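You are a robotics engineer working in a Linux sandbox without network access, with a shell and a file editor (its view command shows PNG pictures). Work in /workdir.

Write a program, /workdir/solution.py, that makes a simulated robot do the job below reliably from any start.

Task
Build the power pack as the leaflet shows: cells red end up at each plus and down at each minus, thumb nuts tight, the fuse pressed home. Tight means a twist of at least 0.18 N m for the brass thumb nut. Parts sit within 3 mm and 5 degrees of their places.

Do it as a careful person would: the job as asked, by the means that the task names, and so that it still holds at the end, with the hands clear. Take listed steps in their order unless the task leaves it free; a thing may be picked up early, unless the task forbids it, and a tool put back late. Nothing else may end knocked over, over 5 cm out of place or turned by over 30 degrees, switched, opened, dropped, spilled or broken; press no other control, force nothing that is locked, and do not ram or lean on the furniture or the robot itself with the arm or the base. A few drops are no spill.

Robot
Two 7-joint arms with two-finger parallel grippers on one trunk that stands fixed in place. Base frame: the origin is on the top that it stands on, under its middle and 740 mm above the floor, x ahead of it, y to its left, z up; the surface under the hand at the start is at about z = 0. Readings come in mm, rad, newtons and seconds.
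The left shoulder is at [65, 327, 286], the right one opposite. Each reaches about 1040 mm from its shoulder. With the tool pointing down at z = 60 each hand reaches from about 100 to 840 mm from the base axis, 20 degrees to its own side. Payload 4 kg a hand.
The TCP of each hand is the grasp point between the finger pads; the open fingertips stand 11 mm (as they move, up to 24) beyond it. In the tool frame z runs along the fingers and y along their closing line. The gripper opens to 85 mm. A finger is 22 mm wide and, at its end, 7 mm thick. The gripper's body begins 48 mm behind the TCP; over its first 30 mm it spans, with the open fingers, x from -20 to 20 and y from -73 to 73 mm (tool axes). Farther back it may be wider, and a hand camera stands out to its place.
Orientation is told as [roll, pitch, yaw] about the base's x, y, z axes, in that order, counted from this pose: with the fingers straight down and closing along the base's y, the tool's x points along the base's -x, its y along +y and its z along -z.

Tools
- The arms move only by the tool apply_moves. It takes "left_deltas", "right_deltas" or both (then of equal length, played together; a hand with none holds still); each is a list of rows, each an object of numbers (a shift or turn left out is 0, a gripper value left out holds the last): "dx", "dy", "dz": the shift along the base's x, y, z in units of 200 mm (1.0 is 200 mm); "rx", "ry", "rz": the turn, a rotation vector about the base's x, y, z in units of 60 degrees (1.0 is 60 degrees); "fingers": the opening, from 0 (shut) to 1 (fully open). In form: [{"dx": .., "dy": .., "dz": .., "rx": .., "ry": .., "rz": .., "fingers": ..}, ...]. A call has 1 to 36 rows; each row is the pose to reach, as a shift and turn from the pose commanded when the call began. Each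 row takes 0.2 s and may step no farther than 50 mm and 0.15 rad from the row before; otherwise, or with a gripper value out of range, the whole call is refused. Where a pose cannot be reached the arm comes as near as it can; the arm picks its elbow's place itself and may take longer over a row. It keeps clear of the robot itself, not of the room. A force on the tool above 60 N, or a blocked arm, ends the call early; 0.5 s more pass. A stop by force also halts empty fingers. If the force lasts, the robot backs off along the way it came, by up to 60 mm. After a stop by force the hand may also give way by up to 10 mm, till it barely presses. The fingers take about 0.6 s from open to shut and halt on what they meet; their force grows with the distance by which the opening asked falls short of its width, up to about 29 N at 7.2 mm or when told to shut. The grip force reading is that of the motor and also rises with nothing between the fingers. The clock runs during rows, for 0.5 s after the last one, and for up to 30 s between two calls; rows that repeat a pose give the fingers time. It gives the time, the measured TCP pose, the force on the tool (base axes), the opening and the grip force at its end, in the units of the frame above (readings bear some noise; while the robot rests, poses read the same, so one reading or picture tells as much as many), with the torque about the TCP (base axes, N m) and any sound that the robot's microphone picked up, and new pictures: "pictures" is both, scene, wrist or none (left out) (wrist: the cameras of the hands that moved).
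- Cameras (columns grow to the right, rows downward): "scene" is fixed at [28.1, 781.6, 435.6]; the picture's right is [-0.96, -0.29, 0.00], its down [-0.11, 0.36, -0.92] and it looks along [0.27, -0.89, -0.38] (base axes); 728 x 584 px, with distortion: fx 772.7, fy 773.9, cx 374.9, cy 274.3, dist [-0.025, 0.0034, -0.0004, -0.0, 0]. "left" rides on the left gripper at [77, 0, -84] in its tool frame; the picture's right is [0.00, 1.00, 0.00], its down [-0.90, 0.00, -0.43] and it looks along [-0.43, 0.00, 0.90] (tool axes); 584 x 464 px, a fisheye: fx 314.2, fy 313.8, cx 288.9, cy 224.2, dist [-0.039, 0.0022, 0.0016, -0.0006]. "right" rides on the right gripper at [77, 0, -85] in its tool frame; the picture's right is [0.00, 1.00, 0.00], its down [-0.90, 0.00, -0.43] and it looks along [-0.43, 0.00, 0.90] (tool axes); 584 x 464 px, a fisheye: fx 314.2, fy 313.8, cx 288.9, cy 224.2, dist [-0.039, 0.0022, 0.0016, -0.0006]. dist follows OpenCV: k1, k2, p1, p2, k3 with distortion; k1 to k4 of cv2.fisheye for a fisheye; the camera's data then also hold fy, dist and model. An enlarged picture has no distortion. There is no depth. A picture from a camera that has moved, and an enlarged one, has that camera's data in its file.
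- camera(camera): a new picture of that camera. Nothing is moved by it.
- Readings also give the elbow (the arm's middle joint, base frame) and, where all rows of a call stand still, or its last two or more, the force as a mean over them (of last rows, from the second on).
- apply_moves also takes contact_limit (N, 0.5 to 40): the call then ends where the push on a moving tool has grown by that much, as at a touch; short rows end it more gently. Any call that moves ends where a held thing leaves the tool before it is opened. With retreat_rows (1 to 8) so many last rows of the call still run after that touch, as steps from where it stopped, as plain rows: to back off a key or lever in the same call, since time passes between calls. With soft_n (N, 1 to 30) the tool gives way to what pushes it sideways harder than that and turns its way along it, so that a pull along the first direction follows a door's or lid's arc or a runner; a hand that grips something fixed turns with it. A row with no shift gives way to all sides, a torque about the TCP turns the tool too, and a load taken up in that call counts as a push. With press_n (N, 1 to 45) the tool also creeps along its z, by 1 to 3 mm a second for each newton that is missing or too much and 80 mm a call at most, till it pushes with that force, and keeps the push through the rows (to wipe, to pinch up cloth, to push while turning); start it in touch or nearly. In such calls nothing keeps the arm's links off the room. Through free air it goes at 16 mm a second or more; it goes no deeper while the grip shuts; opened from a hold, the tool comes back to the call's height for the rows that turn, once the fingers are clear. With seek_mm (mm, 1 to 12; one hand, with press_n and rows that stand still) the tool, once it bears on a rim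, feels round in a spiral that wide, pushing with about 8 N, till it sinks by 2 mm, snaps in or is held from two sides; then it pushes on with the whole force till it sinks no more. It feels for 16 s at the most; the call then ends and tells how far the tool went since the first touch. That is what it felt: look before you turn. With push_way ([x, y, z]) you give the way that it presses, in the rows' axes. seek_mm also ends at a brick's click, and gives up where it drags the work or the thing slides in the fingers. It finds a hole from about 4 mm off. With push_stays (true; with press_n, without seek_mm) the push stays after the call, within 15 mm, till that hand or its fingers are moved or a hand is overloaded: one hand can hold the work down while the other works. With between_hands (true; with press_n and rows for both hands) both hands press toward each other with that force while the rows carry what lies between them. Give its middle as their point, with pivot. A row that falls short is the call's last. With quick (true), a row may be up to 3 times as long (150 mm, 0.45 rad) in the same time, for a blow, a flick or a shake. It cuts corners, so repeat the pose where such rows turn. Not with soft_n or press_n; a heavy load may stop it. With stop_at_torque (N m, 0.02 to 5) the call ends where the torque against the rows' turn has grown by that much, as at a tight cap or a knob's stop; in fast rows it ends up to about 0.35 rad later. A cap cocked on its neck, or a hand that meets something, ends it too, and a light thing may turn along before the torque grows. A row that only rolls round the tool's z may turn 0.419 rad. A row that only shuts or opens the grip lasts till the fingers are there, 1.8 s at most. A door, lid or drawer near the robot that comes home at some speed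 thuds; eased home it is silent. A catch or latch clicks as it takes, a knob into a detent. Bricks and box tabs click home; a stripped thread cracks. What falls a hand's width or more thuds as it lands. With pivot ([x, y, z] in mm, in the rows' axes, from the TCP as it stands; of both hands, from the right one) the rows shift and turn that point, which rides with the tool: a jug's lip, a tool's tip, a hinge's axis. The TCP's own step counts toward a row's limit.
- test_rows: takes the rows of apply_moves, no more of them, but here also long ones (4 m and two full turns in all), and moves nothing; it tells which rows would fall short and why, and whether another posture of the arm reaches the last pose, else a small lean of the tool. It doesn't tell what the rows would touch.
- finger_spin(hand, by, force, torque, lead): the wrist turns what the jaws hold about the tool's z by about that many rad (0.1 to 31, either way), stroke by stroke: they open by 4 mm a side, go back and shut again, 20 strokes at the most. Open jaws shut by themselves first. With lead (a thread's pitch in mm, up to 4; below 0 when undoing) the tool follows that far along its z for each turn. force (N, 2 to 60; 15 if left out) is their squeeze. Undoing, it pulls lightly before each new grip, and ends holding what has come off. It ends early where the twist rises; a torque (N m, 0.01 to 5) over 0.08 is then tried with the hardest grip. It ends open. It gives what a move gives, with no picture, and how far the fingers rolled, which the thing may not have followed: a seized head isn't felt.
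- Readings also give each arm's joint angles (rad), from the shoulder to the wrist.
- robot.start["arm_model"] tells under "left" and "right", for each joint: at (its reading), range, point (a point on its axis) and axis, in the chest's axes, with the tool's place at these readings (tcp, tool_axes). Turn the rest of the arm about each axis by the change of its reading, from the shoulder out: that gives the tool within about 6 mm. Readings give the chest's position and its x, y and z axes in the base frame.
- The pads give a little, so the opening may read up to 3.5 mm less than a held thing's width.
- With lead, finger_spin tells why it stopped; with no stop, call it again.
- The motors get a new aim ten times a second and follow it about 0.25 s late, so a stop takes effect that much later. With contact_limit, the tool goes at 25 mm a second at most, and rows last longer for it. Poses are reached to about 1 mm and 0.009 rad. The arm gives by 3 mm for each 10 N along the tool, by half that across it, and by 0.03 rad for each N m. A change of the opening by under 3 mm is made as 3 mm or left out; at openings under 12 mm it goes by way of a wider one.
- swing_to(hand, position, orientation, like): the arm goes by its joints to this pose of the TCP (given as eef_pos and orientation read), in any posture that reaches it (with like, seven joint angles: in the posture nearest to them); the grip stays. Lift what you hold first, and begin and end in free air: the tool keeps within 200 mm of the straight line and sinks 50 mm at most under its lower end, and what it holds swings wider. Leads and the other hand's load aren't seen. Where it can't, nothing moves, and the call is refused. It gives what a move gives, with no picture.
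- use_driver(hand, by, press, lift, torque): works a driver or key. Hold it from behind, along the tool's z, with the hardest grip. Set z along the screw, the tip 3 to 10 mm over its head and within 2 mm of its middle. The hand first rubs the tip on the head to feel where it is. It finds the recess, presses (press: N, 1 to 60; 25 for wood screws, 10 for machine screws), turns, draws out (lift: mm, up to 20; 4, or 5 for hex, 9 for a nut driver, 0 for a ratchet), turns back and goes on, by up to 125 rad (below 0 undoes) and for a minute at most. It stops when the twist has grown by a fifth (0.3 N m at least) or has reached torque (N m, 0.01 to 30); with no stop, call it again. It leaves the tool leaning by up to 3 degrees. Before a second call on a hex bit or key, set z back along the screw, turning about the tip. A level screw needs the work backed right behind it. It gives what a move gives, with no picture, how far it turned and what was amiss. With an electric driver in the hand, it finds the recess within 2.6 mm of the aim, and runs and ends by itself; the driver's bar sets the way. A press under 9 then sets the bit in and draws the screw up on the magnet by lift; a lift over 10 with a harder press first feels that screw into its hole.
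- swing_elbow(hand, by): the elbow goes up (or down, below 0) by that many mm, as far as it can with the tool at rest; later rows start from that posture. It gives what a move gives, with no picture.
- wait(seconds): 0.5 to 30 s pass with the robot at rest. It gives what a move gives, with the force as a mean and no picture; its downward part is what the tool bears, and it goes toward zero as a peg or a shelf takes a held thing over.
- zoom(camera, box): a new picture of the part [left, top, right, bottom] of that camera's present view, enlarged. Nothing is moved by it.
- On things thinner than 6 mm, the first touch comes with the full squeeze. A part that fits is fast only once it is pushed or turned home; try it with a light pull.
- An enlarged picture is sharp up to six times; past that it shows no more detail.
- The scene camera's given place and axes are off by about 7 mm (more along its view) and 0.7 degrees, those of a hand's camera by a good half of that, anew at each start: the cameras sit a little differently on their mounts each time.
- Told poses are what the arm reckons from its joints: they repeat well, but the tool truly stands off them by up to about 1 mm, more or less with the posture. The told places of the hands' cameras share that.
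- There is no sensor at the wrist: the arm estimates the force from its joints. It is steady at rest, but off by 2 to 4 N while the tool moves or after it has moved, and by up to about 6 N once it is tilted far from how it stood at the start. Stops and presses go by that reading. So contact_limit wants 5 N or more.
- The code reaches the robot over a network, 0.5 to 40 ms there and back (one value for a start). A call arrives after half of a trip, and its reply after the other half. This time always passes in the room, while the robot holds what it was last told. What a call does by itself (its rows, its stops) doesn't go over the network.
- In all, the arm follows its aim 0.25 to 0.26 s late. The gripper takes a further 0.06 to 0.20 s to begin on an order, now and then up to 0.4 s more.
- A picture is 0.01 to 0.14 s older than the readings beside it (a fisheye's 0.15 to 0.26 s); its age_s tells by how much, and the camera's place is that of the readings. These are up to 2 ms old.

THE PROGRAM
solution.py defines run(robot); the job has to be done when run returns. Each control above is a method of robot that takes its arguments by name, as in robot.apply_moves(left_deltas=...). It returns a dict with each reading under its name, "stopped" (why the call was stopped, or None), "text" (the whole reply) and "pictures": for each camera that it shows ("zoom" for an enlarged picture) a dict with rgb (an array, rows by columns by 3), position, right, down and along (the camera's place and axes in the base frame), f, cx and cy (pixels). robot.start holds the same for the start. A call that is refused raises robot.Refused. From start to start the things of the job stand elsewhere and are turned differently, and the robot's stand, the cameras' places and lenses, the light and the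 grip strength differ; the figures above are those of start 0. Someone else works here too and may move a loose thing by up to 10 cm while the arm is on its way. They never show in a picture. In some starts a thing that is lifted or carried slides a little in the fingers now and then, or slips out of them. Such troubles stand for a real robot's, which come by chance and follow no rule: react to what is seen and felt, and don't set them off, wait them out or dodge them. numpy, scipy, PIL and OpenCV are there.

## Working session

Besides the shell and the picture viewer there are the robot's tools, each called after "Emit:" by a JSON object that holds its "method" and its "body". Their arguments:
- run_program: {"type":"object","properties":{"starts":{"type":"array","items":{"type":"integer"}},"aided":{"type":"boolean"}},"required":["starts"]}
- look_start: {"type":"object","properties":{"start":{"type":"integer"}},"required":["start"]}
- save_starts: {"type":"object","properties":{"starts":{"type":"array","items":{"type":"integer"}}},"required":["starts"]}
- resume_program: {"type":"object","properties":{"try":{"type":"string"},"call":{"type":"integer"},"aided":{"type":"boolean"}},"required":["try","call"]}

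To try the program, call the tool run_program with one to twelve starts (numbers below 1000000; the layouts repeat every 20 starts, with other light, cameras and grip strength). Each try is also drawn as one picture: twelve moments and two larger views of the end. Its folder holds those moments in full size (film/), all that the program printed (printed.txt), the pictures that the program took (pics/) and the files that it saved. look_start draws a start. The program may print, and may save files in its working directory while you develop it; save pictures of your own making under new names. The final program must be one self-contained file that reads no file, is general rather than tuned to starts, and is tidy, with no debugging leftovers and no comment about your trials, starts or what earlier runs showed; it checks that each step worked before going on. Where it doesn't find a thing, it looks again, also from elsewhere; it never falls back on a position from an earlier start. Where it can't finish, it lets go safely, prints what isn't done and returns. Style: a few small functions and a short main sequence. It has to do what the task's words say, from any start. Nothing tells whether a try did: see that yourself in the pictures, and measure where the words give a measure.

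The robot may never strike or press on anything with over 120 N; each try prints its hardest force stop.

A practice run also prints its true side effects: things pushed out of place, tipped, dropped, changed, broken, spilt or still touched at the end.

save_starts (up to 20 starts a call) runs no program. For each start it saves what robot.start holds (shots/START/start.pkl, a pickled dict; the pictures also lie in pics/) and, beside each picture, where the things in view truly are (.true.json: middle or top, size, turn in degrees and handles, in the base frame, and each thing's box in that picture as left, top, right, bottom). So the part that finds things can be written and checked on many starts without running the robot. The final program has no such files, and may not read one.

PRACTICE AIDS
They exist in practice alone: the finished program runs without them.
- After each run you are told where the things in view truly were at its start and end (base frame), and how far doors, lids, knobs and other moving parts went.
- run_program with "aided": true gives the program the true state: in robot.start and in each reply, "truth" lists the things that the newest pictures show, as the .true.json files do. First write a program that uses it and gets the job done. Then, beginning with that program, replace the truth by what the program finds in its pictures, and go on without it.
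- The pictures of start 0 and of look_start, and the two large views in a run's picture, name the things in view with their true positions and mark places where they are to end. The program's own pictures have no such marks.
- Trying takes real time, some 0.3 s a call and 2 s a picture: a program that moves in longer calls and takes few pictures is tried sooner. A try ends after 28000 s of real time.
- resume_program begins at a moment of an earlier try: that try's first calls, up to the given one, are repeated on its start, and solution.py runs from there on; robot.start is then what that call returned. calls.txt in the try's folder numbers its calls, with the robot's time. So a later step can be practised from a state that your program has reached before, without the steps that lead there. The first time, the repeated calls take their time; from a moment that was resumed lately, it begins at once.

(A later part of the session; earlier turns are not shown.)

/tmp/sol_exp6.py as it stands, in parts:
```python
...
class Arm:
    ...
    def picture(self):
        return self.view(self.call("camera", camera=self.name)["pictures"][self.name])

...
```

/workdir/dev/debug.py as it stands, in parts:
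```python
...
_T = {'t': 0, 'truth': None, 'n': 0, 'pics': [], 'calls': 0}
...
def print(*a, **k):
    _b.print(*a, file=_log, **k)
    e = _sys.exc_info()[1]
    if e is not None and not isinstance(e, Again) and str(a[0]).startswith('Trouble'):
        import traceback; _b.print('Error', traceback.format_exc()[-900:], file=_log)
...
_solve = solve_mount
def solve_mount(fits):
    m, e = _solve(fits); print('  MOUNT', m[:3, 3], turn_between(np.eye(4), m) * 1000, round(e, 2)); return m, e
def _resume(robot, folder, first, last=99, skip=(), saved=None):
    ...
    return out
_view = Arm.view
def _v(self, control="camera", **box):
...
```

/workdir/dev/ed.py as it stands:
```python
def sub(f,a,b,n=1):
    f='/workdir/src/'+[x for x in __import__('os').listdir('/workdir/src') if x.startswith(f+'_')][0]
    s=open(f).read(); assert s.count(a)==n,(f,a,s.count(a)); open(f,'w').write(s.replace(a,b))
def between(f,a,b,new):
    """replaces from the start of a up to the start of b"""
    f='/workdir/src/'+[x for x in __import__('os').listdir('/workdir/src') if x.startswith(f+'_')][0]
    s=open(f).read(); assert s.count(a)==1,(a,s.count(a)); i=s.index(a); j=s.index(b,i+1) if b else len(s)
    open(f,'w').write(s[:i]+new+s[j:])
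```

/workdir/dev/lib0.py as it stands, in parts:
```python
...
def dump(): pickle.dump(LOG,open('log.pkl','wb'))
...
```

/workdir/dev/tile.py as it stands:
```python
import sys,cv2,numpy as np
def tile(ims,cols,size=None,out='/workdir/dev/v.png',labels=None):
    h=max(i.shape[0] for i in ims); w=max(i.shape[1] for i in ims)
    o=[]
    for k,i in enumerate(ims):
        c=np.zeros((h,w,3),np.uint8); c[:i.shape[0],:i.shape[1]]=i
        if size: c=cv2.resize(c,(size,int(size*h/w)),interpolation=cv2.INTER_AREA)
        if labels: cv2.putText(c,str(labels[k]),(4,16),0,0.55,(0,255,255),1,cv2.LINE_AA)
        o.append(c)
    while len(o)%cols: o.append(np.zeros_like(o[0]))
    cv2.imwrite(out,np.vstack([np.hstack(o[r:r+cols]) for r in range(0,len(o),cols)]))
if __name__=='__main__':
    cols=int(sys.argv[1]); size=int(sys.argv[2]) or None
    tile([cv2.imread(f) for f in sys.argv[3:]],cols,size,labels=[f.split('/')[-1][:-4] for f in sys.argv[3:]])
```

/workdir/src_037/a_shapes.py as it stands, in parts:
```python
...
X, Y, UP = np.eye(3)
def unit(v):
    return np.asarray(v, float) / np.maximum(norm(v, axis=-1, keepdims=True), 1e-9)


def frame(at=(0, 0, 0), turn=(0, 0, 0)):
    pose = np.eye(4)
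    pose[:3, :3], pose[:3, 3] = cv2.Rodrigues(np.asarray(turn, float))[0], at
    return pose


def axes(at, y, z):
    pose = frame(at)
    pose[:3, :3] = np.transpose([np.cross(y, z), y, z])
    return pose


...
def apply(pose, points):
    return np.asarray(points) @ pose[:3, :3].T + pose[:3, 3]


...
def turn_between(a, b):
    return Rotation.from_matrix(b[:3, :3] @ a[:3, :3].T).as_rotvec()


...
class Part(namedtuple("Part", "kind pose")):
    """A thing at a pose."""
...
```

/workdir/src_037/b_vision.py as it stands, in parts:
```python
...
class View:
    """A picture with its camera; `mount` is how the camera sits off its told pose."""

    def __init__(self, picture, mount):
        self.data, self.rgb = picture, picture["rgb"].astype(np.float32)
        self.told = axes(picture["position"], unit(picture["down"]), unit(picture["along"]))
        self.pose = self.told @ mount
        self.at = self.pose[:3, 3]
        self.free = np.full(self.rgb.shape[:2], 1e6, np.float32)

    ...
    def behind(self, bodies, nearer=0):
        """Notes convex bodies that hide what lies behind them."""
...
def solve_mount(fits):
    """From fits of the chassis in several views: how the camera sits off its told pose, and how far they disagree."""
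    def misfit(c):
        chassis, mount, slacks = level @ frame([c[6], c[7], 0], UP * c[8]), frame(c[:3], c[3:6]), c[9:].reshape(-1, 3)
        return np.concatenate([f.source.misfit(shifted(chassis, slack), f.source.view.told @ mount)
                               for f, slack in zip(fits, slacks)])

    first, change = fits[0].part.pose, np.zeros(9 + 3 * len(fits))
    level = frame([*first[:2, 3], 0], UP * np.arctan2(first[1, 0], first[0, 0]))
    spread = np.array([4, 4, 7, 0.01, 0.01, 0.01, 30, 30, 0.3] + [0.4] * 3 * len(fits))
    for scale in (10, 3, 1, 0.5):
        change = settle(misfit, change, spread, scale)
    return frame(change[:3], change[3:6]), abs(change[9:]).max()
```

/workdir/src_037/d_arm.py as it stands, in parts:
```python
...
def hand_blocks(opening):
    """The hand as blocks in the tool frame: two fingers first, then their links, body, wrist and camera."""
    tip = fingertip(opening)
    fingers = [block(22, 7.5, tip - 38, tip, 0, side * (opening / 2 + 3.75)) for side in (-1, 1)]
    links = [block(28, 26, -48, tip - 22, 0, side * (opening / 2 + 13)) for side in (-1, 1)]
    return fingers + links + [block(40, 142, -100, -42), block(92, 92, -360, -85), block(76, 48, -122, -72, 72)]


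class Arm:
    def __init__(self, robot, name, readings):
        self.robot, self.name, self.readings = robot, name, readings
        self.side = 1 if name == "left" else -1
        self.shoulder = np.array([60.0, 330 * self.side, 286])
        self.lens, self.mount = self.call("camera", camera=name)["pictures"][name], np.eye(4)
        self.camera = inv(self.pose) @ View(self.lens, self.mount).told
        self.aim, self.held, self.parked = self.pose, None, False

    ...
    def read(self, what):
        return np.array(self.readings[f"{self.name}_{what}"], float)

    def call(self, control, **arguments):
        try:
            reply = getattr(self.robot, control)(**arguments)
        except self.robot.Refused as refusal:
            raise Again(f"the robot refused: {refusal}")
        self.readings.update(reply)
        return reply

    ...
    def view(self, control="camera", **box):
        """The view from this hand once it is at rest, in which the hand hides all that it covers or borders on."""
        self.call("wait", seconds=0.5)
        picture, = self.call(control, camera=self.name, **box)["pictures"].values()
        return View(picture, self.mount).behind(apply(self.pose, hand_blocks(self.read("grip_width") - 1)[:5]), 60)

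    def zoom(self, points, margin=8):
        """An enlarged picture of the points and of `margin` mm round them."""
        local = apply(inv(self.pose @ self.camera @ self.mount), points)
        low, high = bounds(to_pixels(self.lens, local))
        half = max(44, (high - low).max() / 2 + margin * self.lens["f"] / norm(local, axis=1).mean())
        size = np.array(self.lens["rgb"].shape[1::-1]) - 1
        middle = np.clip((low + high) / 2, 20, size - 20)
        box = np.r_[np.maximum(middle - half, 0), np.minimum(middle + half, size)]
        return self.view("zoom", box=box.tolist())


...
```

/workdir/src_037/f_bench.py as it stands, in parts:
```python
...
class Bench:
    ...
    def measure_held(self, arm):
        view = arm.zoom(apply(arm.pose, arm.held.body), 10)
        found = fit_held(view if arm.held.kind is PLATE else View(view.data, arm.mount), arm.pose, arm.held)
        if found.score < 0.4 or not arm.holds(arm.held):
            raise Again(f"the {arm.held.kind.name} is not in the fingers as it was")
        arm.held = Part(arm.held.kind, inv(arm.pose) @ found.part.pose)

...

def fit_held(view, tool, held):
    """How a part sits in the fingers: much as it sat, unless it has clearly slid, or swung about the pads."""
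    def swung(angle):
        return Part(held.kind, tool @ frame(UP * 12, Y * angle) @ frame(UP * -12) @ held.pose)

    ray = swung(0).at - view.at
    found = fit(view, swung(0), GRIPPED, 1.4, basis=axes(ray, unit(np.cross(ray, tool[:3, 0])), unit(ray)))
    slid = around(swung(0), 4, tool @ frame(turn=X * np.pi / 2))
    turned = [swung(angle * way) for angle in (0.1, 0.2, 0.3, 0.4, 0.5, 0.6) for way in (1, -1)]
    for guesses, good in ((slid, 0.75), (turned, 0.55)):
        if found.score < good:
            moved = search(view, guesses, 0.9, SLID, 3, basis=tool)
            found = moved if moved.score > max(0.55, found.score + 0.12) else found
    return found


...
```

```bash
cd /workdir && python3 dev/log.py 037_start42 'STEP 9' 'STEP 11' 170 2>/dev/null | grep -v "CAMERA" | head -75
```

```text
STEP 9 install spacer tube real 624
#269 392.9 l n20 p[165.3 600 330] o[-0.2 0.2 -109] F[0.1 0.7 0.1] w26.7/0.0
PLAN spacer tube [332.5 -375 42.3] [223.05 -121.92 38.37] ('right', 1.37, 'lean', 10, 10) 6.7s
#271 395.6 r n10 p[337.2 -384.1 132.6] o[-0.3 -9.8 120.5] F[0.6 -0.8 -1.1] w85.2/0.0
   fit397 spacer tube s=0.73 at[332.16 -375.88 36.8] d[-3.7 6.51 -5.54] turn[5.7 2.9 1.9] z[0.05 -0.1 0.99] (of 24)
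PLAN spacer tube [332.16 -375.88 36.8] [223.05 -121.92 38.37] ('right', 1.0, 'lean', 16, 10) 2.3s
#275 399.1 r n1 p[337.2 -384.5 132.6] o[-0.4 -10.1 120.5] F[0.3 -0.5 0] w26.1/0.0
#276 400.1 r n2 p[343.3 -394.8 130] o[-0.9 -16.3 123.9] F[1.2 0.6 -0.9] w26.1/0.1
#277 400.8 r n1 p[338.6 -386.9 99.9] o[-0.9 -16.4 124] F[1.6 0.4 -1.4] w26.1/0.1
#278 402.2 r n3 {c: 7} p[335.5 -381.6 78.3] o[-0.9 -16.3 123.9] F[1.7 0.5 -1.7] w26.1/0.0
FEEL left 0.1
#279 403.1 r n1 p[335.5 -381.5 78.3] o[-0.9 -16.4 123.9] F[1.8 0.7 -1.4] w13.2/25.8
#280 405.5 r n9 p[335.6 -382.2 199.2] o[-0.9 -16.3 123.9] F[1.8 0.9 -1.3] w13.2/25.9
   fit406 spacer tube s=0.80 at[332.06 -377.73 161.68] d[-2.29 1.02 -1.03] turn[-0.2 -0 0] z[0.06 -0.1 0.99] (of 8)
#283 410.4 r n16 p[224.1 -120 194.2] o[-1.2 -9.4 -134.8] F[0.7 -1.2 -2.1] w13.2/25.9
   fit407 chassis s=0.87 at[269.31 -74.21 0.39] d[-2.18 -0.43 -0.21] turn[-0.2 -0.1 0.1] z[-0 -0.01 1] 
   fit413 spacer tube s=0.62 at[220.27 -121.89 153.33] d[1.75 -1.56 -0.37] turn[0.1 -0.1 -0] z[0 -0.02 1] (of 8)
#288 414.3 r n1 {c: 14} p[223.9 -119.7 167.5] o[-0.8 -9.7 -134.4] F[-1.2 -0.1 -0.8] w13.2/25.5
#289 415.5 r n12 {c: 7} p[224.4 -119.7 160.3] o[-0.8 -9.6 -134.4] F[-0.1 0.3 -0.6] w13.2/25.8 STOP2 touch askedtouch
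#290 416.4 r n11 {c: 7} p[224.4 -119.7 160.3] o[-0.8 -9.6 -134.4] F[-0.6 -0.3 -0.5] w13.2/25.5 STOP2 touch askedtouch
FEEL left 83.2
Trouble: the spacer tube does not go in.
#291 417.6 r n3 p[224.2 -120.2 190.4] o[-0.8 -9.6 -134.4] F[0.2 0.2 -2.5] w13.2/26.1
#292 419.7 r n8 p[289.9 -0.2 269.5] o[-0.1 -0.3 -90.8] F[0.6 0 -1.2] w13.2/25.7
   fit416 chassis s=0.97 at[269.36 -74.11 -0.06] d[0.05 0.1 -0.45] turn[-0.2 0.1 -0.1] z[0 -0 1] 
#297 424.1 r n8 p[224.5 -119.8 192.9] o[-0.8 -9.5 -135] F[0.1 -0.5 -1.1] w13.2/26.3
   fit417 chassis s=0.85 at[269.32 -74.17 0.62] d[-0.05 -0.07 0.68] turn[0.2 -0 0.1] z[0 -0.01 1] 
   fit425 spacer tube s=0.68 at[222.3 -120.63 155.37] d[-0.88 -0.07 -0.12] turn[-0.1 0.1 0] z[-0 -0.01 1] (of 8)
#302 427.9 r n1 {c: 14} p[224.7 -120.5 167] o[-0.8 -9.5 -135] F[0.1 -0.2 -1.3] w13.2/25.9
#303 429.1 r n12 {c: 7} p[224.5 -120.3 160.2] o[-0.9 -9.5 -135] F[-0.1 -1 -0.7] w13.2/25.8 STOP2 touch askedtouch
#304 430.1 r n11 {c: 7} p[224.5 -120.3 160.2] o[-0.8 -9.5 -135.1] F[1 -0.6 -1.2] w13.2/25.3 STOP2 touch askedtouch
FEEL left 82.9
Trouble: the spacer tube does not go in.
#305 431.2 r n3 p[224.6 -120.3 189.7] o[-0.8 -9.4 -135] F[0.6 -0.4 -1.7] w13.2/25.3
#306 433.3 r n8 p[290.1 0.1 269.4] o[0.1 -0.2 -90.5] F[-0.7 0.3 -0.5] w13.2/26.1
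   fit426 chassis s=0.97 at[269.47 -74.35 -0.17] d[0.15 -0.17 -0.79] turn[-0.2 0 -0.1] z[0 -0 1] 
#311 448.9 r n6 p[200.7 4.2 118.7] o[-0.3 -9.8 -89.6] F[-0.7 -0.9 -1.9] w13.2/25.6
#312 451.3 r n7 {c: 6} p[201.1 4.5 71.3] o[-0.3 -9.7 -89.6] F[-0.5 0.5 -0.5] w13.2/25.8
FEEL left 0.3
#313 452.2 r n1 p[201.1 4.4 71.2] o[-0.4 -9.8 -89.6] F[-0.2 0.2 -1.6] w22.5/0.0
#314 453.9 r n6 p[200.4 4.1 145.8] o[-0.3 -9.6 -89.6] F[-1.1 0.1 -2] w22.5/0.0
PLAN spacer tube [200.29 0.12 30.59] [221.09 -122.24 37.99] ('right', 0.53, 'lean', 10, 10) 5.3s
#316 456.5 r n2 p[200 12.7 132.1] o[0.3 -10.1 -90.2] F[-1 -1.1 -2] w22.5/0.0
   fit439 spacer tube s=0.99 at[199.28 4.8 35.09] d[0.99 2.68 4.53] turn[-0 0 -1.4] z[0 0 1] (of 15)
PLAN spacer tube [199.24 4.4 34.31] [221.09 -122.24 37.99] ('right', 0.56, 'lean', 10, 10) 2.2s
#320 460.6 r n1 p[200.1 12.6 132.3] o[0.3 -10 -90.2] F[-1.1 -1.2 -2.2] w25.5/0.0
#321 461.5 r n2 p[198.9 16.9 132.3] o[0 -10.1 -87.5] F[1.2 0.4 -1.8] w25.5/0.0
#322 462.2 r n1 p[198.7 10.4 96.7] o[0 -10.2 -87.5] F[-0.6 -0.6 -1.3] w25.5/0.0
#323 463.6 r n3 {c: 7} p[199 6.8 76] o[0 -10.1 -87.5] F[-0.3 0.5 -1.8] w25.5/0.1
FEEL left -0.1
#324 464.7 r n1 p[199.1 6.7 75.7] o[0 -10.1 -87.5] F[-0.3 0.5 -1.7] w13.5/25.8
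#325 467.0 r n9 p[199.2 6.9 196.4] o[0 -10.1 -87.6] F[-0.7 -0.3 -1.2] w13.5/26.1
   fit446 spacer tube s=0.74 at[198.18 4.11 154.66] d[1.54 -1.04 -3.54] turn[-0.3 0.1 0.1] z[-0 -0 1] (of 8)
#328 470.4 r n8 p[223.8 -121.5 193] o[-0.4 -9.9 -135.3] F[0.6 -0.1 -1.3] w13.5/25.6
   fit450 chassis s=0.85 at[269.43 -74.22 0.49] d[-0.03 0.13 0.66] turn[0.2 -0.1 0.1] z[-0 -0.01 1] 
   fit456 spacer tube s=0.76 at[221.69 -123.11 152.27] d[3.77 1.27 -0.49] turn[-0.2 -0.1 0.1] z[-0 -0 1] (of 8)
#333 474.2 r n1 {c: 14} p[223.9 -120.3 166.7] o[-0.4 -10 -135.2] F[-1 0.1 -1.5] w13.5/25.7
#334 478.6 r n12 {c: 7} p[223.3 -120.6 79.6] o[-0.9 -9.8 -135.1] F[-0.4 1.2 -2.1] w13.5/25.9 STOP12 touch askedtouch
FEEL left 2.2
#335 479.5 r n1 p[223.3 -120.6 79.5] o[-0.9 -9.8 -135.1] F[-0.2 1.3 -2.6] w22.8/0.1
#336 481.0 r n5 p[223.6 -120.4 139.4] o[-0.9 -9.7 -135.1] F[0.5 -0.1 -1.5] w22.8/0.1
   fit459 chassis s=0.82 at[269.21 -74.26 0.63] d[-0.22 -0.04 0.14] turn[-0.1 -0.1 -0] z[-0 -0.01 1] 
   fit460 spacer tube s=0.71 at[220.5 -121.84 38.6] d[-0.31 0.45 -0] turn[0 -0.2 -1.4] z[-0 -0.01 1] 
SEATED spacer tube True at [220.81 -122.29 38.6] up truth spacer tube [222.0, -121.0, 38.0] 0
STEP 10 install spacer tube real 748
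PLAN spacer tube [337.5 -275 42.3] [317.53 -26.68 39.26] ('right', 0.55, 'lean', 10, 10) 4.0s
#342 486.6 r n6 p[345.4 -267.3 132.6] o[0 -10.1 -135] F[0.4 0.1 -2.1] w22.8/0.0
   fit473 spacer tube s=0.98 at[338.24 -275.52 43.61] d[0.74 1.48 1.31] turn[0 0 -1.1] z[0 -0 1] (of 15)
PLAN spacer tube [337.68 -276.02 42.3] [317.53 -26.68 39.26] ('right', 0.57, 'lean', 10, 10) 4.9s
#346 490.9 r n1 p[345.4 -267.1 132.6] o[0.1 -10.1 -135] F[0.5 0.2 -2.3] w25.5/0.0
#347 491.9 r n2 p[345.4 -267.6 132.5] o[0.1 -10.1 -132.3] F[-1.4 0.6 -1.5] w25.5/0.1
#348 492.6 r n1 p[341.8 -271.2 104.6] o[0 -10.2 -132.3] F[-1.9 0 -1.3] w25.5/0.1
#349 493.9 r n3 {c: 7} p[339.4 -273.6 83.5] o[0 -10.2 -132.3] F[-0.3 0.1 -1.8] w25.5/0.0
FEEL left -0.5
#350 495.1 r n1 p[339.4 -273.6 83.7] o[0 -10.2 -132.3] F[0.1 0.1 -1.5] w13.5/25.7
```

```bash
cd /workdir && grep -n "fit3[789][0-9] \|fit40[0-6]" runs/037_start42/log.txt | cut -c1-170 | tail -34; python3 dev/tile.py 3 480 runs/037_start42/fit382.jpg runs/037_start42/fit397.jpg runs/037_start42/fit406.jpg runs/037_start42/fit413.jpg runs/037_start48/fit692.jpg runs/037_start48/fit700.jpg
```

```text
622:  fit373 chassis s=0.79 at[271.49 -73.78   0.6 ] d[-0.09 -0.2   0.09] turn[ 0.2  0.  -0. ] z[ 0.   -0.01  1.  ]
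624:  fit374 cell s=0.93 at[286.46 -33.83  41.34] d[ 0.86  1.27 -0.  ] turn[-0.3 -0.4 -2.2] z[ 0.01  0.01 -1.  ]
632:  fit375 spacer tube s=0.30 at[ 331.41 -374.73   15.73] d[-1.09  0.27  0.73] turn[0.  0.  1.5] z[-0.52  0.85  0.  ]
633:  fit376 spacer tube s=0.31 at[ 331.42 -374.71   15.79] d[-1.08  0.29  0.79] turn[ 0.   0.  -7.1] z[-0.52  0.85  0.  ]
634:  fit377 spacer tube s=0.28 at[ 331.24 -374.37   15.37] d[-1.26  0.63  0.37] turn[0.  0.  1.9] z[-0.4   0.92  0.  ]
635:  fit378 spacer tube s=0.27 at[ 331.19 -374.33   16.74] d[-4.31  0.67  1.74] turn[ 0.   0.  -6.7] z[-0.4   0.92  0.  ]
636:  fit379 spacer tube s=0.28 at[ 331.01 -373.89   14.94] d[-2.99 -1.49 -0.06] turn[ 0.   0.  -6.7] z[-0.4   0.92  0.  ]
637:  fit380 spacer tube s=0.29 at[ 330.73 -373.53   15.5 ] d[-0.27 -1.12  0.5 ] turn[ 0.  -0.   1.6] z[-0.52  0.85  0.  ]
638:  fit381 spacer tube s=0.32 at[ 330.78 -373.53   15.55] d[1.28 1.47 0.55] turn[0.  0.  1.7] z[-0.53  0.85  0.  ]
639:  fit382 spacer tube s=0.29 at[ 331.73 -375.09   15.71] d[0.73 2.51 0.71] turn[0.  0.  1.7] z[-0.53  0.85  0.  ]
640:  fit383 spacer tube s=0.31 at[ 331.88 -375.33   16.07] d[-2.12  2.27  1.07] turn[0.  0.  1.7] z[-0.53  0.85  0.  ]
641:  fit384 spacer tube s=0.31 at[ 330.54 -373.17   15.  ] d[-0.1   0.09  0.  ] turn[ 0.  0. -0.] z[-0.52  0.85  0.  ]
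642:  fit385 spacer tube s=0.32 at[ 329.96 -372.33   16.89] d[-0.82  1.2   1.35] turn[ 1.   0.6 -0.2] z[-0.52  0.85  0.02]
643:  fit386 spacer tube s=0.32 at[ 330.15 -372.58   16.64] d[-2.35  2.42  1.64] turn[2.1 1.6 1.6] z[-0.52  0.85  0.05]
644:  fit387 spacer tube s=0.23 at[ 339.2  -387.56   44.13] d[-1.3   3.44  1.83] turn[ 0.  -0.  -0.1] z[-0. -0.  1.]
645:  fit388 spacer tube s=0.21 at[ 339.32 -387.88   44.06] d[-1.18  3.12  1.76] turn[ 0.  -0.   0.2] z[-0. -0.  1.]
646:  fit389 spacer tube s=0.20 at[ 339.38 -387.91   44.07] d[-1.12  3.09  1.77] turn[ 0.  -0.   0.4] z[-0. -0.  1.]
647:  fit390 spacer tube s=0.19 at[ 340.74 -390.08   43.41] d[-2.76  0.92  1.11] turn[ 0.  -0.  -0.1] z[-0. -0.  1.]
648:  fit391 spacer tube s=0.25 at[ 338.05 -385.68   44.53] d[-3.95  2.73  2.23] turn[ 0. -0.  0.] z[-0. -0.  1.]
649:  fit392 spacer tube s=0.30 at[ 335.86 -382.39   42.34] d[-3.14  6.01  0.04] turn[ 0.  -0.   1.4] z[-0. -0.  1.]
650:  fit393 spacer tube s=0.21 at[ 337.54 -387.9    42.96] d[0.04 3.1  0.66] turn[-0.  0.  1.] z[0. 0. 1.]
651:  fit394 spacer tube s=0.14 at[ 339.82 -393.11   42.35] d[0.82 0.49 0.05] turn[-0.  0. -0.] z[0. 0. 1.]
652:  fit395 spacer tube s=0.17 at[ 342.1  -392.31   42.83] d[0.1  1.29 0.53] turn[ 0.  -0.  -0.1] z[-0. -0.  1.]
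653:  fit396 spacer tube s=0.31 at[ 335.9  -382.17   42.3 ] d[ 0.05  0.2  -0.  ] turn[0.  0.  1.5] z[-0. -0.  1.]
654:  fit397 spacer tube s=0.73 at[ 332.16 -375.88   36.8 ] d[-3.7   6.51 -5.54] turn[5.7 2.9 1.9] z[ 0.05 -0.1   0.99]
655:  fit398 spacer tube s=0.28 at[ 338.9  -386.72   45.2 ] d[-1.6   4.28  2.9 ] turn[-3.8 -2.9 -0.2] z[-0.05  0.07  1.  ]
665:  fit399 spacer tube s=0.69 at[ 331.31 -376.56  157.71] d[-0.6   1.04 -0.03] turn[-0.1 -0.   0.1] z[ 0.06 -0.1   0.99]
666:  fit400 spacer tube s=0.78 at[ 331.07 -376.18  159.07] d[-1.32  1.03 -1.47] turn[-0.2 -0.2  0. ] z[ 0.06 -0.1   0.99]
667:  fit401 spacer tube s=0.50 at[ 332.78 -378.95  156.52] d[-1.48  1.17  0.05] turn[ 0.2  0.  -0. ] z[ 0.05 -0.1   0.99]
668:  fit402 spacer tube s=0.55 at[ 331.88 -377.41  152.8 ] d[-0.15  1.13  0.66] turn[ 0.  0. -0.] z[ 0.05 -0.1   0.99]
669:  fit403 spacer tube s=0.64 at[ 330.05 -374.7   157.11] d[-0.5   1.08 -2.54] turn[-0.2 -0.   0. ] z[ 0.06 -0.1   0.99]
670:  fit404 spacer tube s=0.76 at[ 330.83 -375.85  158.77] d[ 2.37  1.04 -1.07] turn[-0.2 -0.1  0. ] z[ 0.06 -0.1   0.99]
671:  fit405 spacer tube s=0.77 at[ 331.56 -376.96  160.48] d[1.16 1.02 0.39] turn[-0.2 -0.1  0. ] z[ 0.06 -0.1   0.99]
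672:  fit406 spacer tube s=0.80 at[ 332.06 -377.73  161.68] d[-2.29  1.02 -1.03] turn[-0.2 -0.   0. ] z[ 0.06 -0.1   0.99]
```

View /workdir/dev/v.png

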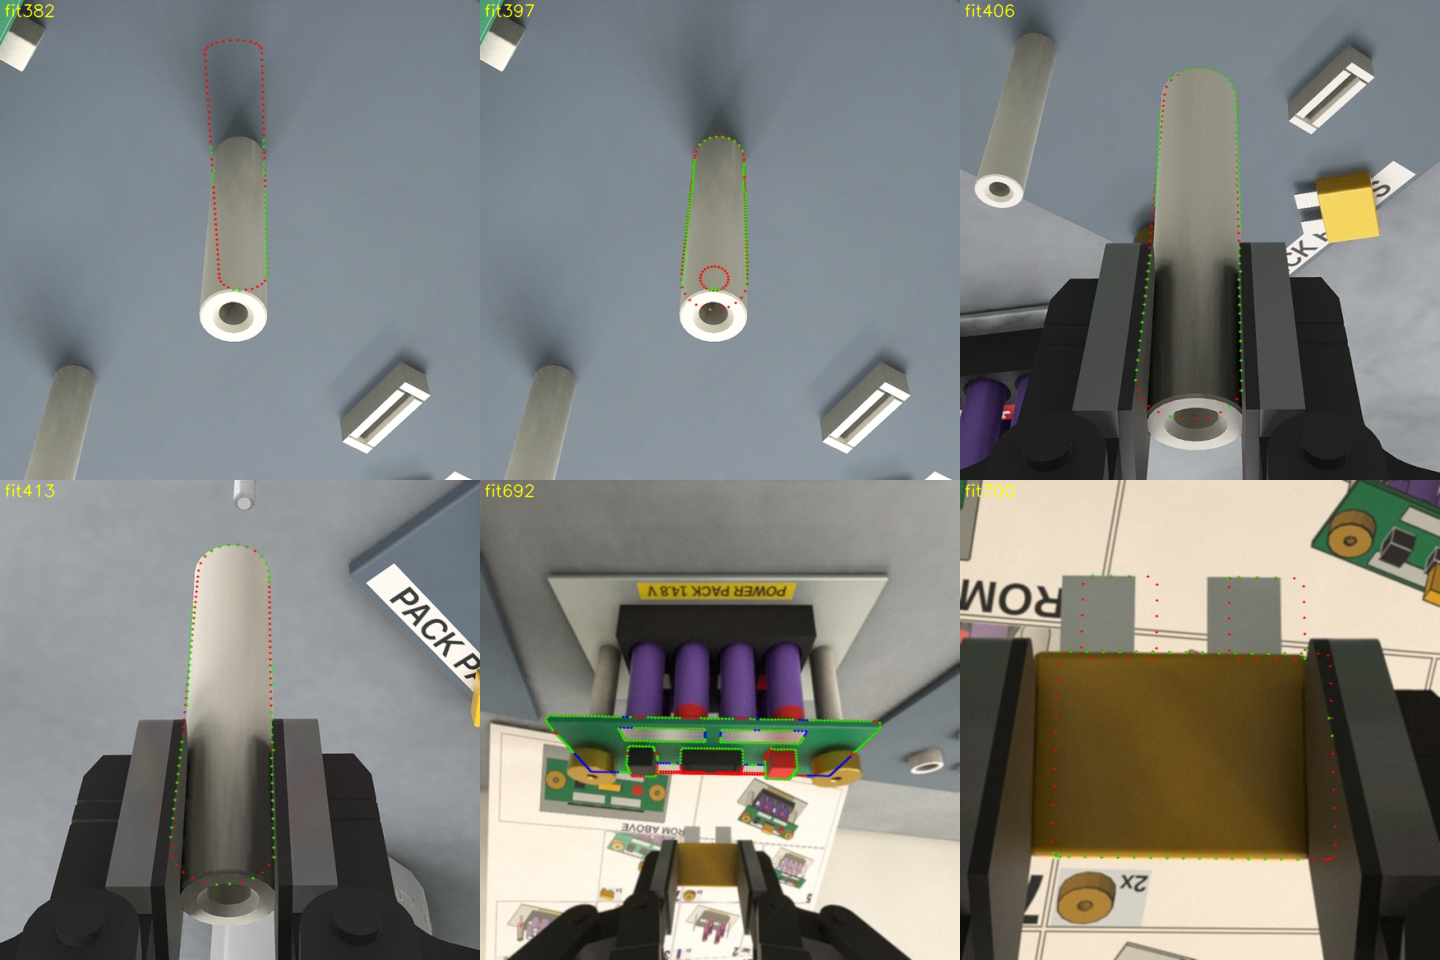

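```bash
cd /workdir && for s in 66 48 59; do echo == $s; grep -n "not where it was" -B3 runs/037_start$s/log.txt | grep -v CAMERA | grep "fit\|Trouble" | cut -c1-130 | awk '/Trouble/{print p} {p=$0}'; grep "SURVEY" runs/037_start$s/log.txt | tail -n +2 | cut -c1-260; done
```

```text
== 66
694-  fit407 spacer tube s=0.26 at[ 264.18 -302.12   43.02] d[ 0.68 -0.62  0.72] turn[0.6 0.8 0.2] z[ 0.01 -0.01  1.  ]
732-  fit420 spacer tube s=0.43 at[ 410.43 -252.41   14.92] d[-0.07  0.59 -0.08] turn[ 0.1 -0.   0. ] z[-0.  1.  0.]
784-  fit445 spacer tube s=0.34 at[ 345.17 -244.51   14.21] d[ 2.17 -1.51 -0.79] turn[ 0.3 -0.   0. ] z[-0.  1.  0.]
SURVEY leaflet [460. -20.   0.] spots 47 [('cont', 382, -268, 1), ('fuse', 197, -267, 1), ('thum', 197, -337, 1), ('thum', 145, -167, 1), ('spac', 402, -265, 0)]
SURVEY leaflet [460. -12.   0.] spots 43 [('cont', 386, -268, 1), ('fuse', 197, -265, 1), ('thum', 197, -337, 1), ('thum', 145, -167, 1), ('spac', 365, -255, 0)]
SURVEY leaflet [464. -16.   0.] spots 46 [('cont', 386, -268, 1), ('fuse', 195, -265, 1), ('thum', 142, -165, 1), ('thum', 197, -337, 1), ('spac', 287, -317, 1)]
== 48
754-  fit431 spacer tube s=0.38 at[ 333.53 -211.53   42.38] d[ 1.03 -6.53  0.08] turn[-8.9 -3.1  1. ] z[-0.06  0.15  0.99]
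889-  fit477 spacer tube s=0.34 at[ 402.32 -252.95   13.39] d[-2.18 -0.45 -1.61] turn[-2.4 -0.2  1. ] z[-0.02  1.   -0.04]
SURVEY leaflet [504.   8.   0.] spots 29 [('cont', 430, -264, 1), ('cell', 347, 160, 1), ('cell', 407, 230, 1), ('cell', 357, 225, 1), ('cell', 222, 275, 1), ('cell', 305, 225, -1), ('cell', 300, 295, -1), ('cell', 402, 300, -1), ('cell', 257, 217, -1), ('fuse
SURVEY leaflet [508.  12.   0.] spots 28 [('cont', 434, -268, 1), ('cell', 222, 272, 1), ('cell', 307, 222, -1), ('cell', 402, 300, -1), ('cell', 302, 292, -1), ('cell', 257, 220, -1), ('fuse', 207, -260, 0), ('thum', 227, -155, 1), ('thum', 235, -315, 1), ('s
SURVEY leaflet [508.  12.   0.] spots 28 [('cont', 434, -264, 1), ('fuse', 205, -260, 0), ('thum', 235, -315, 1), ('thum', 225, -155, 1), ('spac', 335, -315, 1), ('spac', 412, -265, 0)]
SURVEY leaflet [508.  12.   0.] spots 29 [('cont', 434, -268, 1), ('fuse', 207, -260, 0), ('thum', 235, -315, 1), ('thum', 227, -155, 1), ('spac', 412, -262, 0)]
SURVEY leaflet [504.  16.   0.] spots 30 [('cont', 434, -264, 1), ('fuse', 207, -260, 0), ('thum', 235, -315, 1), ('thum', 227, -155, 1), ('spac', 332, -215, 1)]
SURVEY leaflet [508.  12.   0.] spots 26 [('fuse', 207, -260, 0), ('thum', 227, -155, 1)]
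== 59
1192-  fit652 hub s=0.27 at[408.94 220.4   17.53] d[-0.11  0.26  0.  ] turn[-0.  0. -0.] z[ 0.  0. -1.]
1256-  fit690 thumb nut s=0.13 at[356.1  238.96  19.07] d[-1.9  -1.04 -1.93] turn[1.3 1.8 1.2] z[-0.02  1.    0.02]
SURVEY leaflet [520.  -4.   0.] spots 25 [('fuse', 195, -302, 1), ('thum', 205, -380, 1), ('thum', 257, 227, -1)]
SURVEY leaflet [520.   8.   0.] spots 23 [('fuse', 187, -302, 0), ('thum', 407, 232, -1)]
SURVEY leaflet [520.   8.   0.] spots 23 [('fuse', 187, -302, 0), ('thum', 360, 230, -1)]
SURVEY leaflet [516.   0.   0.] spots 27 [('fuse', 187, -302, 0), ('thum', 210, -170, 0)]
```

```bash
cd /workdir && cat dev/off.py dev/surv2.py dev/looks.py dev/ed.py; nproc
```

```text
"""offline harness: loads the sources without running"""
import glob,pickle,json,sys,os,time
import numpy as np
np.set_printoptions(suppress=True, precision=2, linewidth=200)
src=''.join(open(f).read() for f in sorted(glob.glob('/workdir/src/[a-z]_*.py')))
open('/tmp/all.py','w').write(src)
exec(compile(src,'/tmp/all.py','exec'))
class Fake:
    class Refused(Exception): pass
    def __init__(s,n): s.start=pickle.load(open(f'/workdir/shots/{n}/start.pkl','rb'))
    def camera(s,camera): return {'pictures':s.start['pictures']}
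def load_pic(path):
    d=json.load(open(path+'.json')); d['rgb']=cv2.imread(path+'.png')[:,:,::-1]
    return d
"""all surveys of a try, redone offline"""
exec(open('/workdir/dev/off.py').read())
import re
K={k.name:k for k in (CELL,TUBE,PLATE,NUT,FUSE,CHASSIS)}
def surveys(folder):
    L=open(folder+'/log.txt').read().split('\n'); steps_=[]; 
    for l in L:
        if l.startswith('STEP'): s=int(l.split()[1])
        if l.startswith('SURVEY'): steps_.append((max(s,1),l))
    names=sorted(glob.glob(folder+'/pics/*.json'),key=lambda p:int(os.path.basename(p).split('_')[0])); run=[]; groups=[]
    for n in names[3:]:
        k=os.path.basename(n)[:-5].split('_')[1]
        run=run+[n] if k in('left','right') and json.load(open(n))['position'][2]>340 else []
        ks=[os.path.basename(r)[:-5].split('_')[1] for r in run[-6:]]
        if len(ks)==6 and len(set(ks[:3]))==1 and len(set(ks[3:]))==1 and ks[0]!=ks[3]: groups.append(run[-6:]); run=[]
    for i,(g,(s,l)) in enumerate(zip(groups,steps_)):
        st=pickle.load(open(folder+'/step%02d.pkl'%s,'rb')); mounts={'left':st['arms'][0][0],'right':st['arms'][1][0]}; views=[]
        for n in g:
            v=View(load_pic(n[:-5]),mounts[os.path.basename(n)[:-5].split('_')[1]])
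            tool=v.told@inv(axes((77,0,-84.5),unit([-.9,0,-.43]),unit([-.43,0,.9]))); views.append(v.behind(apply(tool,hand_blocks(84)[:5]),60))
        b=Bench.__new__(Bench); b.chassis=Part(CHASSIS,st['chassis'][1]); b.fitted=[(K[k],x) for k,x in st['fitted']]; b.misses=[]; b.surveys=i+1; b.loose=[]
        yield b,views,s,l
def report(b,views):
    t=time.time(); b.leaflet=find_leaflet(views); b.loose=[]; out=[]
    for kind,needed in NEEDED.items():
        missing=needed-sum(f is kind for f,_ in b.fitted)
        if not missing: continue
        finds=cross_check([b.sightings(v,kind) for v in views]); row=[]
        for f in sorted(finds,key=b.doubt):
            if missing>-1 and b.is_vacant(f.part):
                missing-=1
                if missing>=0: b.loose.append(f.part)
                row.append('%s%d,%d,%d%s %.2f'%('|| ' if missing<0 else '',*f.part.at,'-ud'[round(f.part.pose[2,2])],-b.doubt(f)))
        out.append(kind.name[:4]+': '+'; '.join(row[-2:]))
    return '  '.join(out)+' %.0fs'%(time.time()-t)
if __name__=='__main__':
    for f in sys.argv[1:]:
        for b,views,s,l in surveys(f): print(f[-6:],s,report(b,views),flush=True)
"""the close looks of earlier tries: picture, mount and the logged result"""
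exec(open('/workdir/dev/off.py').read())
import re
K={k.name:k for k in (CELL,TUBE,PLATE,NUT,FUSE,CHASSIS)}
def vec(s): return np.array(s.split(),float)
def looks(folder,name):
    L=open(folder+'/log.txt').read().split('\n'); pics=[]
    for j in sorted(glob.glob(folder+'/pics/*_zoom.json'),key=lambda p:int(os.path.basename(p).split('_')[0])):
        d=json.load(open(j)); pics.append((j[:-5],np.array(d['position'])))
    st=pickle.load(open(folder+'/step01.pkl','rb')); mounts={'l':st['arms'][0][0],'r':st['arms'][1][0]}
    used=-1; block_=[]; plan=None; out=[]
    for l in L:
        m=re.match(r'\s*#(\d+) [\d.]+ ([lr]) \w+ .*p\[([^]]*)\] o\[([^]]*)\].* w([\d.]+)/',l)
        f=re.match(r'\s*fit(\d+) '+name+r' s=([\d.]+) at\[([^]]*)\] d\[([^]]*)\] turn\[([^]]*)\] z\[([^]]*)\]',l)
        if l.startswith('STEP'): step=int(l.split()[1])
        if f: block_.append((float(f[2]),vec(f[3]),vec(f[6]),int(f[1]))); continue
        if len(block_)>=3 and plan is not None and norm(max(block_,key=lambda b:b[0])[1]-plan)<45 and last[2]>5 and norm(plan-last[1][:3,3])>50:
            cam=apply(last[1],[77,0,-84.5]); c=[(i,p) for i,p in enumerate(pics) if i>used and norm(p[1]-cam)<4]
            if c:
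                used=c[0][0]; b=max(block_,key=lambda b:b[0])
                out.append(dict(pic=c[0][1][0],mount=mounts[last[0]],tool=last[1],width=last[2],score=b[0],at=b[1],z=b[2],fit=b[3],guess=plan,step=step,run=folder[-6:]))
        block_=[]
        p=re.match(r'\s*PLAN '+name+r' \[([^]]*)\]',l)
        if p: plan=vec(p[1])
        if m:
            P=frame(vec(m[3])); P[:3,:3]=Rotation.from_euler('xyz',vec(m[4]),degrees=True).as_matrix(); last=(m[2],P@DOWN,float(m[5]))
    return out
def view_of(e): return View(load_pic(e['pic']),e['mount']).behind(apply(e['tool'],hand_blocks(e['width']-1)[:5]),60)
def sub(f,a,b,n=1):
    f='/workdir/src/'+[x for x in __import__('os').listdir('/workdir/src') if x.startswith(f+'_')][0]
    s=open(f).read(); assert s.count(a)==n,(f,a,s.count(a)); open(f,'w').write(s.replace(a,b))
def between(f,a,b,new):
    """replaces from the start of a up to the start of b"""
    f='/workdir/src/'+[x for x in __import__('os').listdir('/workdir/src') if x.startswith(f+'_')][0]
    s=open(f).read(); assert s.count(a)==1,(a,s.count(a)); i=s.index(a); j=s.index(b,i+1) if b else len(s)
    open(f,'w').write(s[:i]+new+s[j:])
2
```

```bash
cd /workdir && cat > /tmp/e1.py <<'EOF'
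exec(open('/workdir/dev/ed.py').read())
between('b','    """A picture with its camera;','        self.at = self.pose','''    """A picture from the camera that sits at `mount` on a tool."""

    def __init__(self, picture, tool, mount):
        self.data, self.rgb = picture, picture["rgb"].astype(np.float32)
        self.tool, self.pose = tool, tool @ mount
''')
sub('b','''def solve_mount(fits):
    """From fits of the chassis in several views: how the camera sits off its told pose, and how far they disagree."""''',
'''def solve_mount(fits, told):
    """From fits of the chassis in several views: how the camera truly sits on the tool, and how far they disagree."""''')
sub('b','f.source.view.told @ mount','f.source.view.tool @ told @ mount')
sub('b','return frame(change[:3], change[3:6]), abs','return told @ frame(change[:3], change[3:6]), abs')
between('d','        self.lens, self.mount =','        self.aim, self.held','''        self.lens = lens = self.call("camera", camera=name)["pictures"][name]
        self.mount = self.told_mount = inv(self.pose) @ axes(lens["position"], unit(lens["down"]), unit(lens["along"]))
''')
sub('d','''        return View(picture, self.mount).behind(apply(self.pose, hand_blocks(self.read("grip_width") - 1)[:5]), 60)''',
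'''        hand = apply(self.pose, hand_blocks(self.read("grip_width") - 1)[:5])
        return View(picture, self.pose, self.mount).behind(hand, 60)''')
sub('d','inv(self.pose @ self.camera @ self.mount)','inv(self.pose @ self.mount)')
sub('f','solve_mount(fits)','solve_mount(fits, arm.told_mount)')
sub('f','View(view.data, arm.mount), arm.pose, arm.held)','View(view.data, arm.pose, arm.mount), arm.held)')
sub('f','def fit_held(view, tool, held):','def fit_held(view, held):')
sub('f','''        return Part(held.kind, tool @ frame(UP * 12, Y * angle) @ frame(UP * -12) @ held.pose)

    ray = swung(0).at - view.at''','''        return Part(held.kind, view.tool @ frame(UP * 12, Y * angle) @ frame(UP * -12) @ held.pose)

    tool, ray = view.tool, swung(0).at - view.at''')
s=open('dev/debug.py').read()
s=s.replace('''def solve_mount(fits):
    m, e = _solve(fits); print('  MOUNT', m[:3, 3], turn_between(np.eye(4), m) * 1000, round(e, 2)); return m, e''','''def solve_mount(fits, told):
    m, e = _solve(fits, told); d = inv(told) @ m; print('  MOUNT', d[:3, 3], turn_between(np.eye(4), d) * 1000, round(e, 2)); return m, e''')
s=s[:s.index('_view = Arm.view')]+'''_T['held'] = []
_fit_held = fit_held
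def fit_held(view, held):
    f = _fit_held(view, held); new = inv(view.tool) @ f.part.pose
    print('  HELD', held.kind.name, f's={f.score:.2f}', 'd', new[:3, 3] - held.at, 'turn', np.degrees(turn_between(held.pose, new)).round(1))
    t = [t for t in _T['truth'] or [] if held.kind.name in t.get('name', '')]
    _T['held'].append(dict(kind=held.kind.name, pose=held.pose, tool=view.tool, mount=inv(view.tool) @ view.pose, score=f.score, new=new, step=_T.get('step'), truth=t,
        cam={k: view.data[k] for k in ('position', 'f', 'cx', 'cy')}, n=_T['n']))
    _pickle.dump(_T['held'], open('held.pkl', 'wb'))
    return f
'''
open('dev/debug.py','w').write(s)
s=open('dev/off.py').read()+'''NOMINAL=axes((77,0,-84.5),unit([-.9,0,-.43]),unit([-.43,0,.9]))
def pic_view(pic,mount):
    told=axes(pic["position"], unit(pic["down"]), unit(pic["along"]))
    return View(pic,told@inv(NOMINAL),NOMINAL@mount if norm(mount[:3,3])<30 else mount)
'''
open('dev/off.py','w').write(s)
for f in ('surv2','looks','surv'):
    s=open(f'dev/{f}.py').read().replace('View(load_pic','pic_view(load_pic').replace('v.told@inv(axes((77,0,-84.5),unit([-.9,0,-.43]),unit([-.43,0,.9])))','v.tool'); open(f'dev/{f}.py','w').write(s)
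EOF
python3 /tmp/e1.py && grep -n "\.camera\b\|\.told\b" src/*; time python3 dev/surv2.py runs/037_start66 runs/037_start59 2>&1 | cut -c1-420
```

```text
tart66 1 cont: 382,-264,24u 0.56; || 402,-316,24u 0.07  cell: 212,225,40d 0.65; || 197,292,40d 0.45  fuse: 195,-265,27u 0.80; || 200,-267,27u 0.70  thum: 197,-337,17u 0.88; || 382,-235,13d 0.49  spac: 287,-317,42u 0.82; || 402,-262,15- 0.69 37s
tart66 10 cont: 382,-268,12u 0.43; || 402,-292,12u 0.11  fuse: 197,-267,27u 0.80; || 142,-167,12- 0.49  thum: 145,-167,17u 0.87; || 262,225,13d 0.51  spac: 285,-317,42u 0.77; || 402,-265,15- 0.69 37s
tart66 10 cont: 386,-268,12u 0.51; || 402,-292,12u 0.15  fuse: 197,-265,27u 0.80; || 197,-337,27u 0.48  thum: 145,-167,17u 0.86; || 312,295,13d 0.59  spac: 287,-315,42u 0.80; || 365,-255,15- 0.64 38s
tart66 10 cont: 386,-268,12u 0.38; || 402,-272,12u 0.20  fuse: 195,-265,27u 0.81; || 200,-260,27u 0.72  thum: 197,-337,17u 0.88; || 362,225,13d 0.52  spac: 287,-317,42u 0.84; || 365,-262,15- 0.65 35s
tart59 1 cont: 430,-268,24u 0.61; || 414,-320,24u 0.12  cell: 307,297,40d 0.64; || 447,227,40d 0.46  fuse: 187,-302,12- 0.73; || 197,-280,27u 0.49  thum: 205,-380,17u 0.86; || 430,-237,13d 0.48  spac: 335,-317,42u 0.83; || 412,-265,15- 0.65 35s
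tart59 12 fuse: 195,-302,27u 0.72; || 200,-300,27u 0.55  thum: 257,227,13d 0.54; || 307,300,13d 0.50 10s
tart59 13 fuse: 187,-302,12- 0.71; || 225,-87,27u 0.60  thum: 407,232,13d 0.54; || 207,-170,21- 0.50 10s
tart59 13 fuse: 187,-302,12- 0.76; || 235,-90,27u 0.49  thum: 410,230,13d 0.54; || 360,230,13d 0.52 12s
tart59 13 fuse: 187,-302,12- 0.73; || 215,-80,27u 0.60  thum: 210,-170,21- 0.51; || 407,232,13d 0.50 9s
real	3m45.514s
user	3m43.317s
sys	0m1.020s
```

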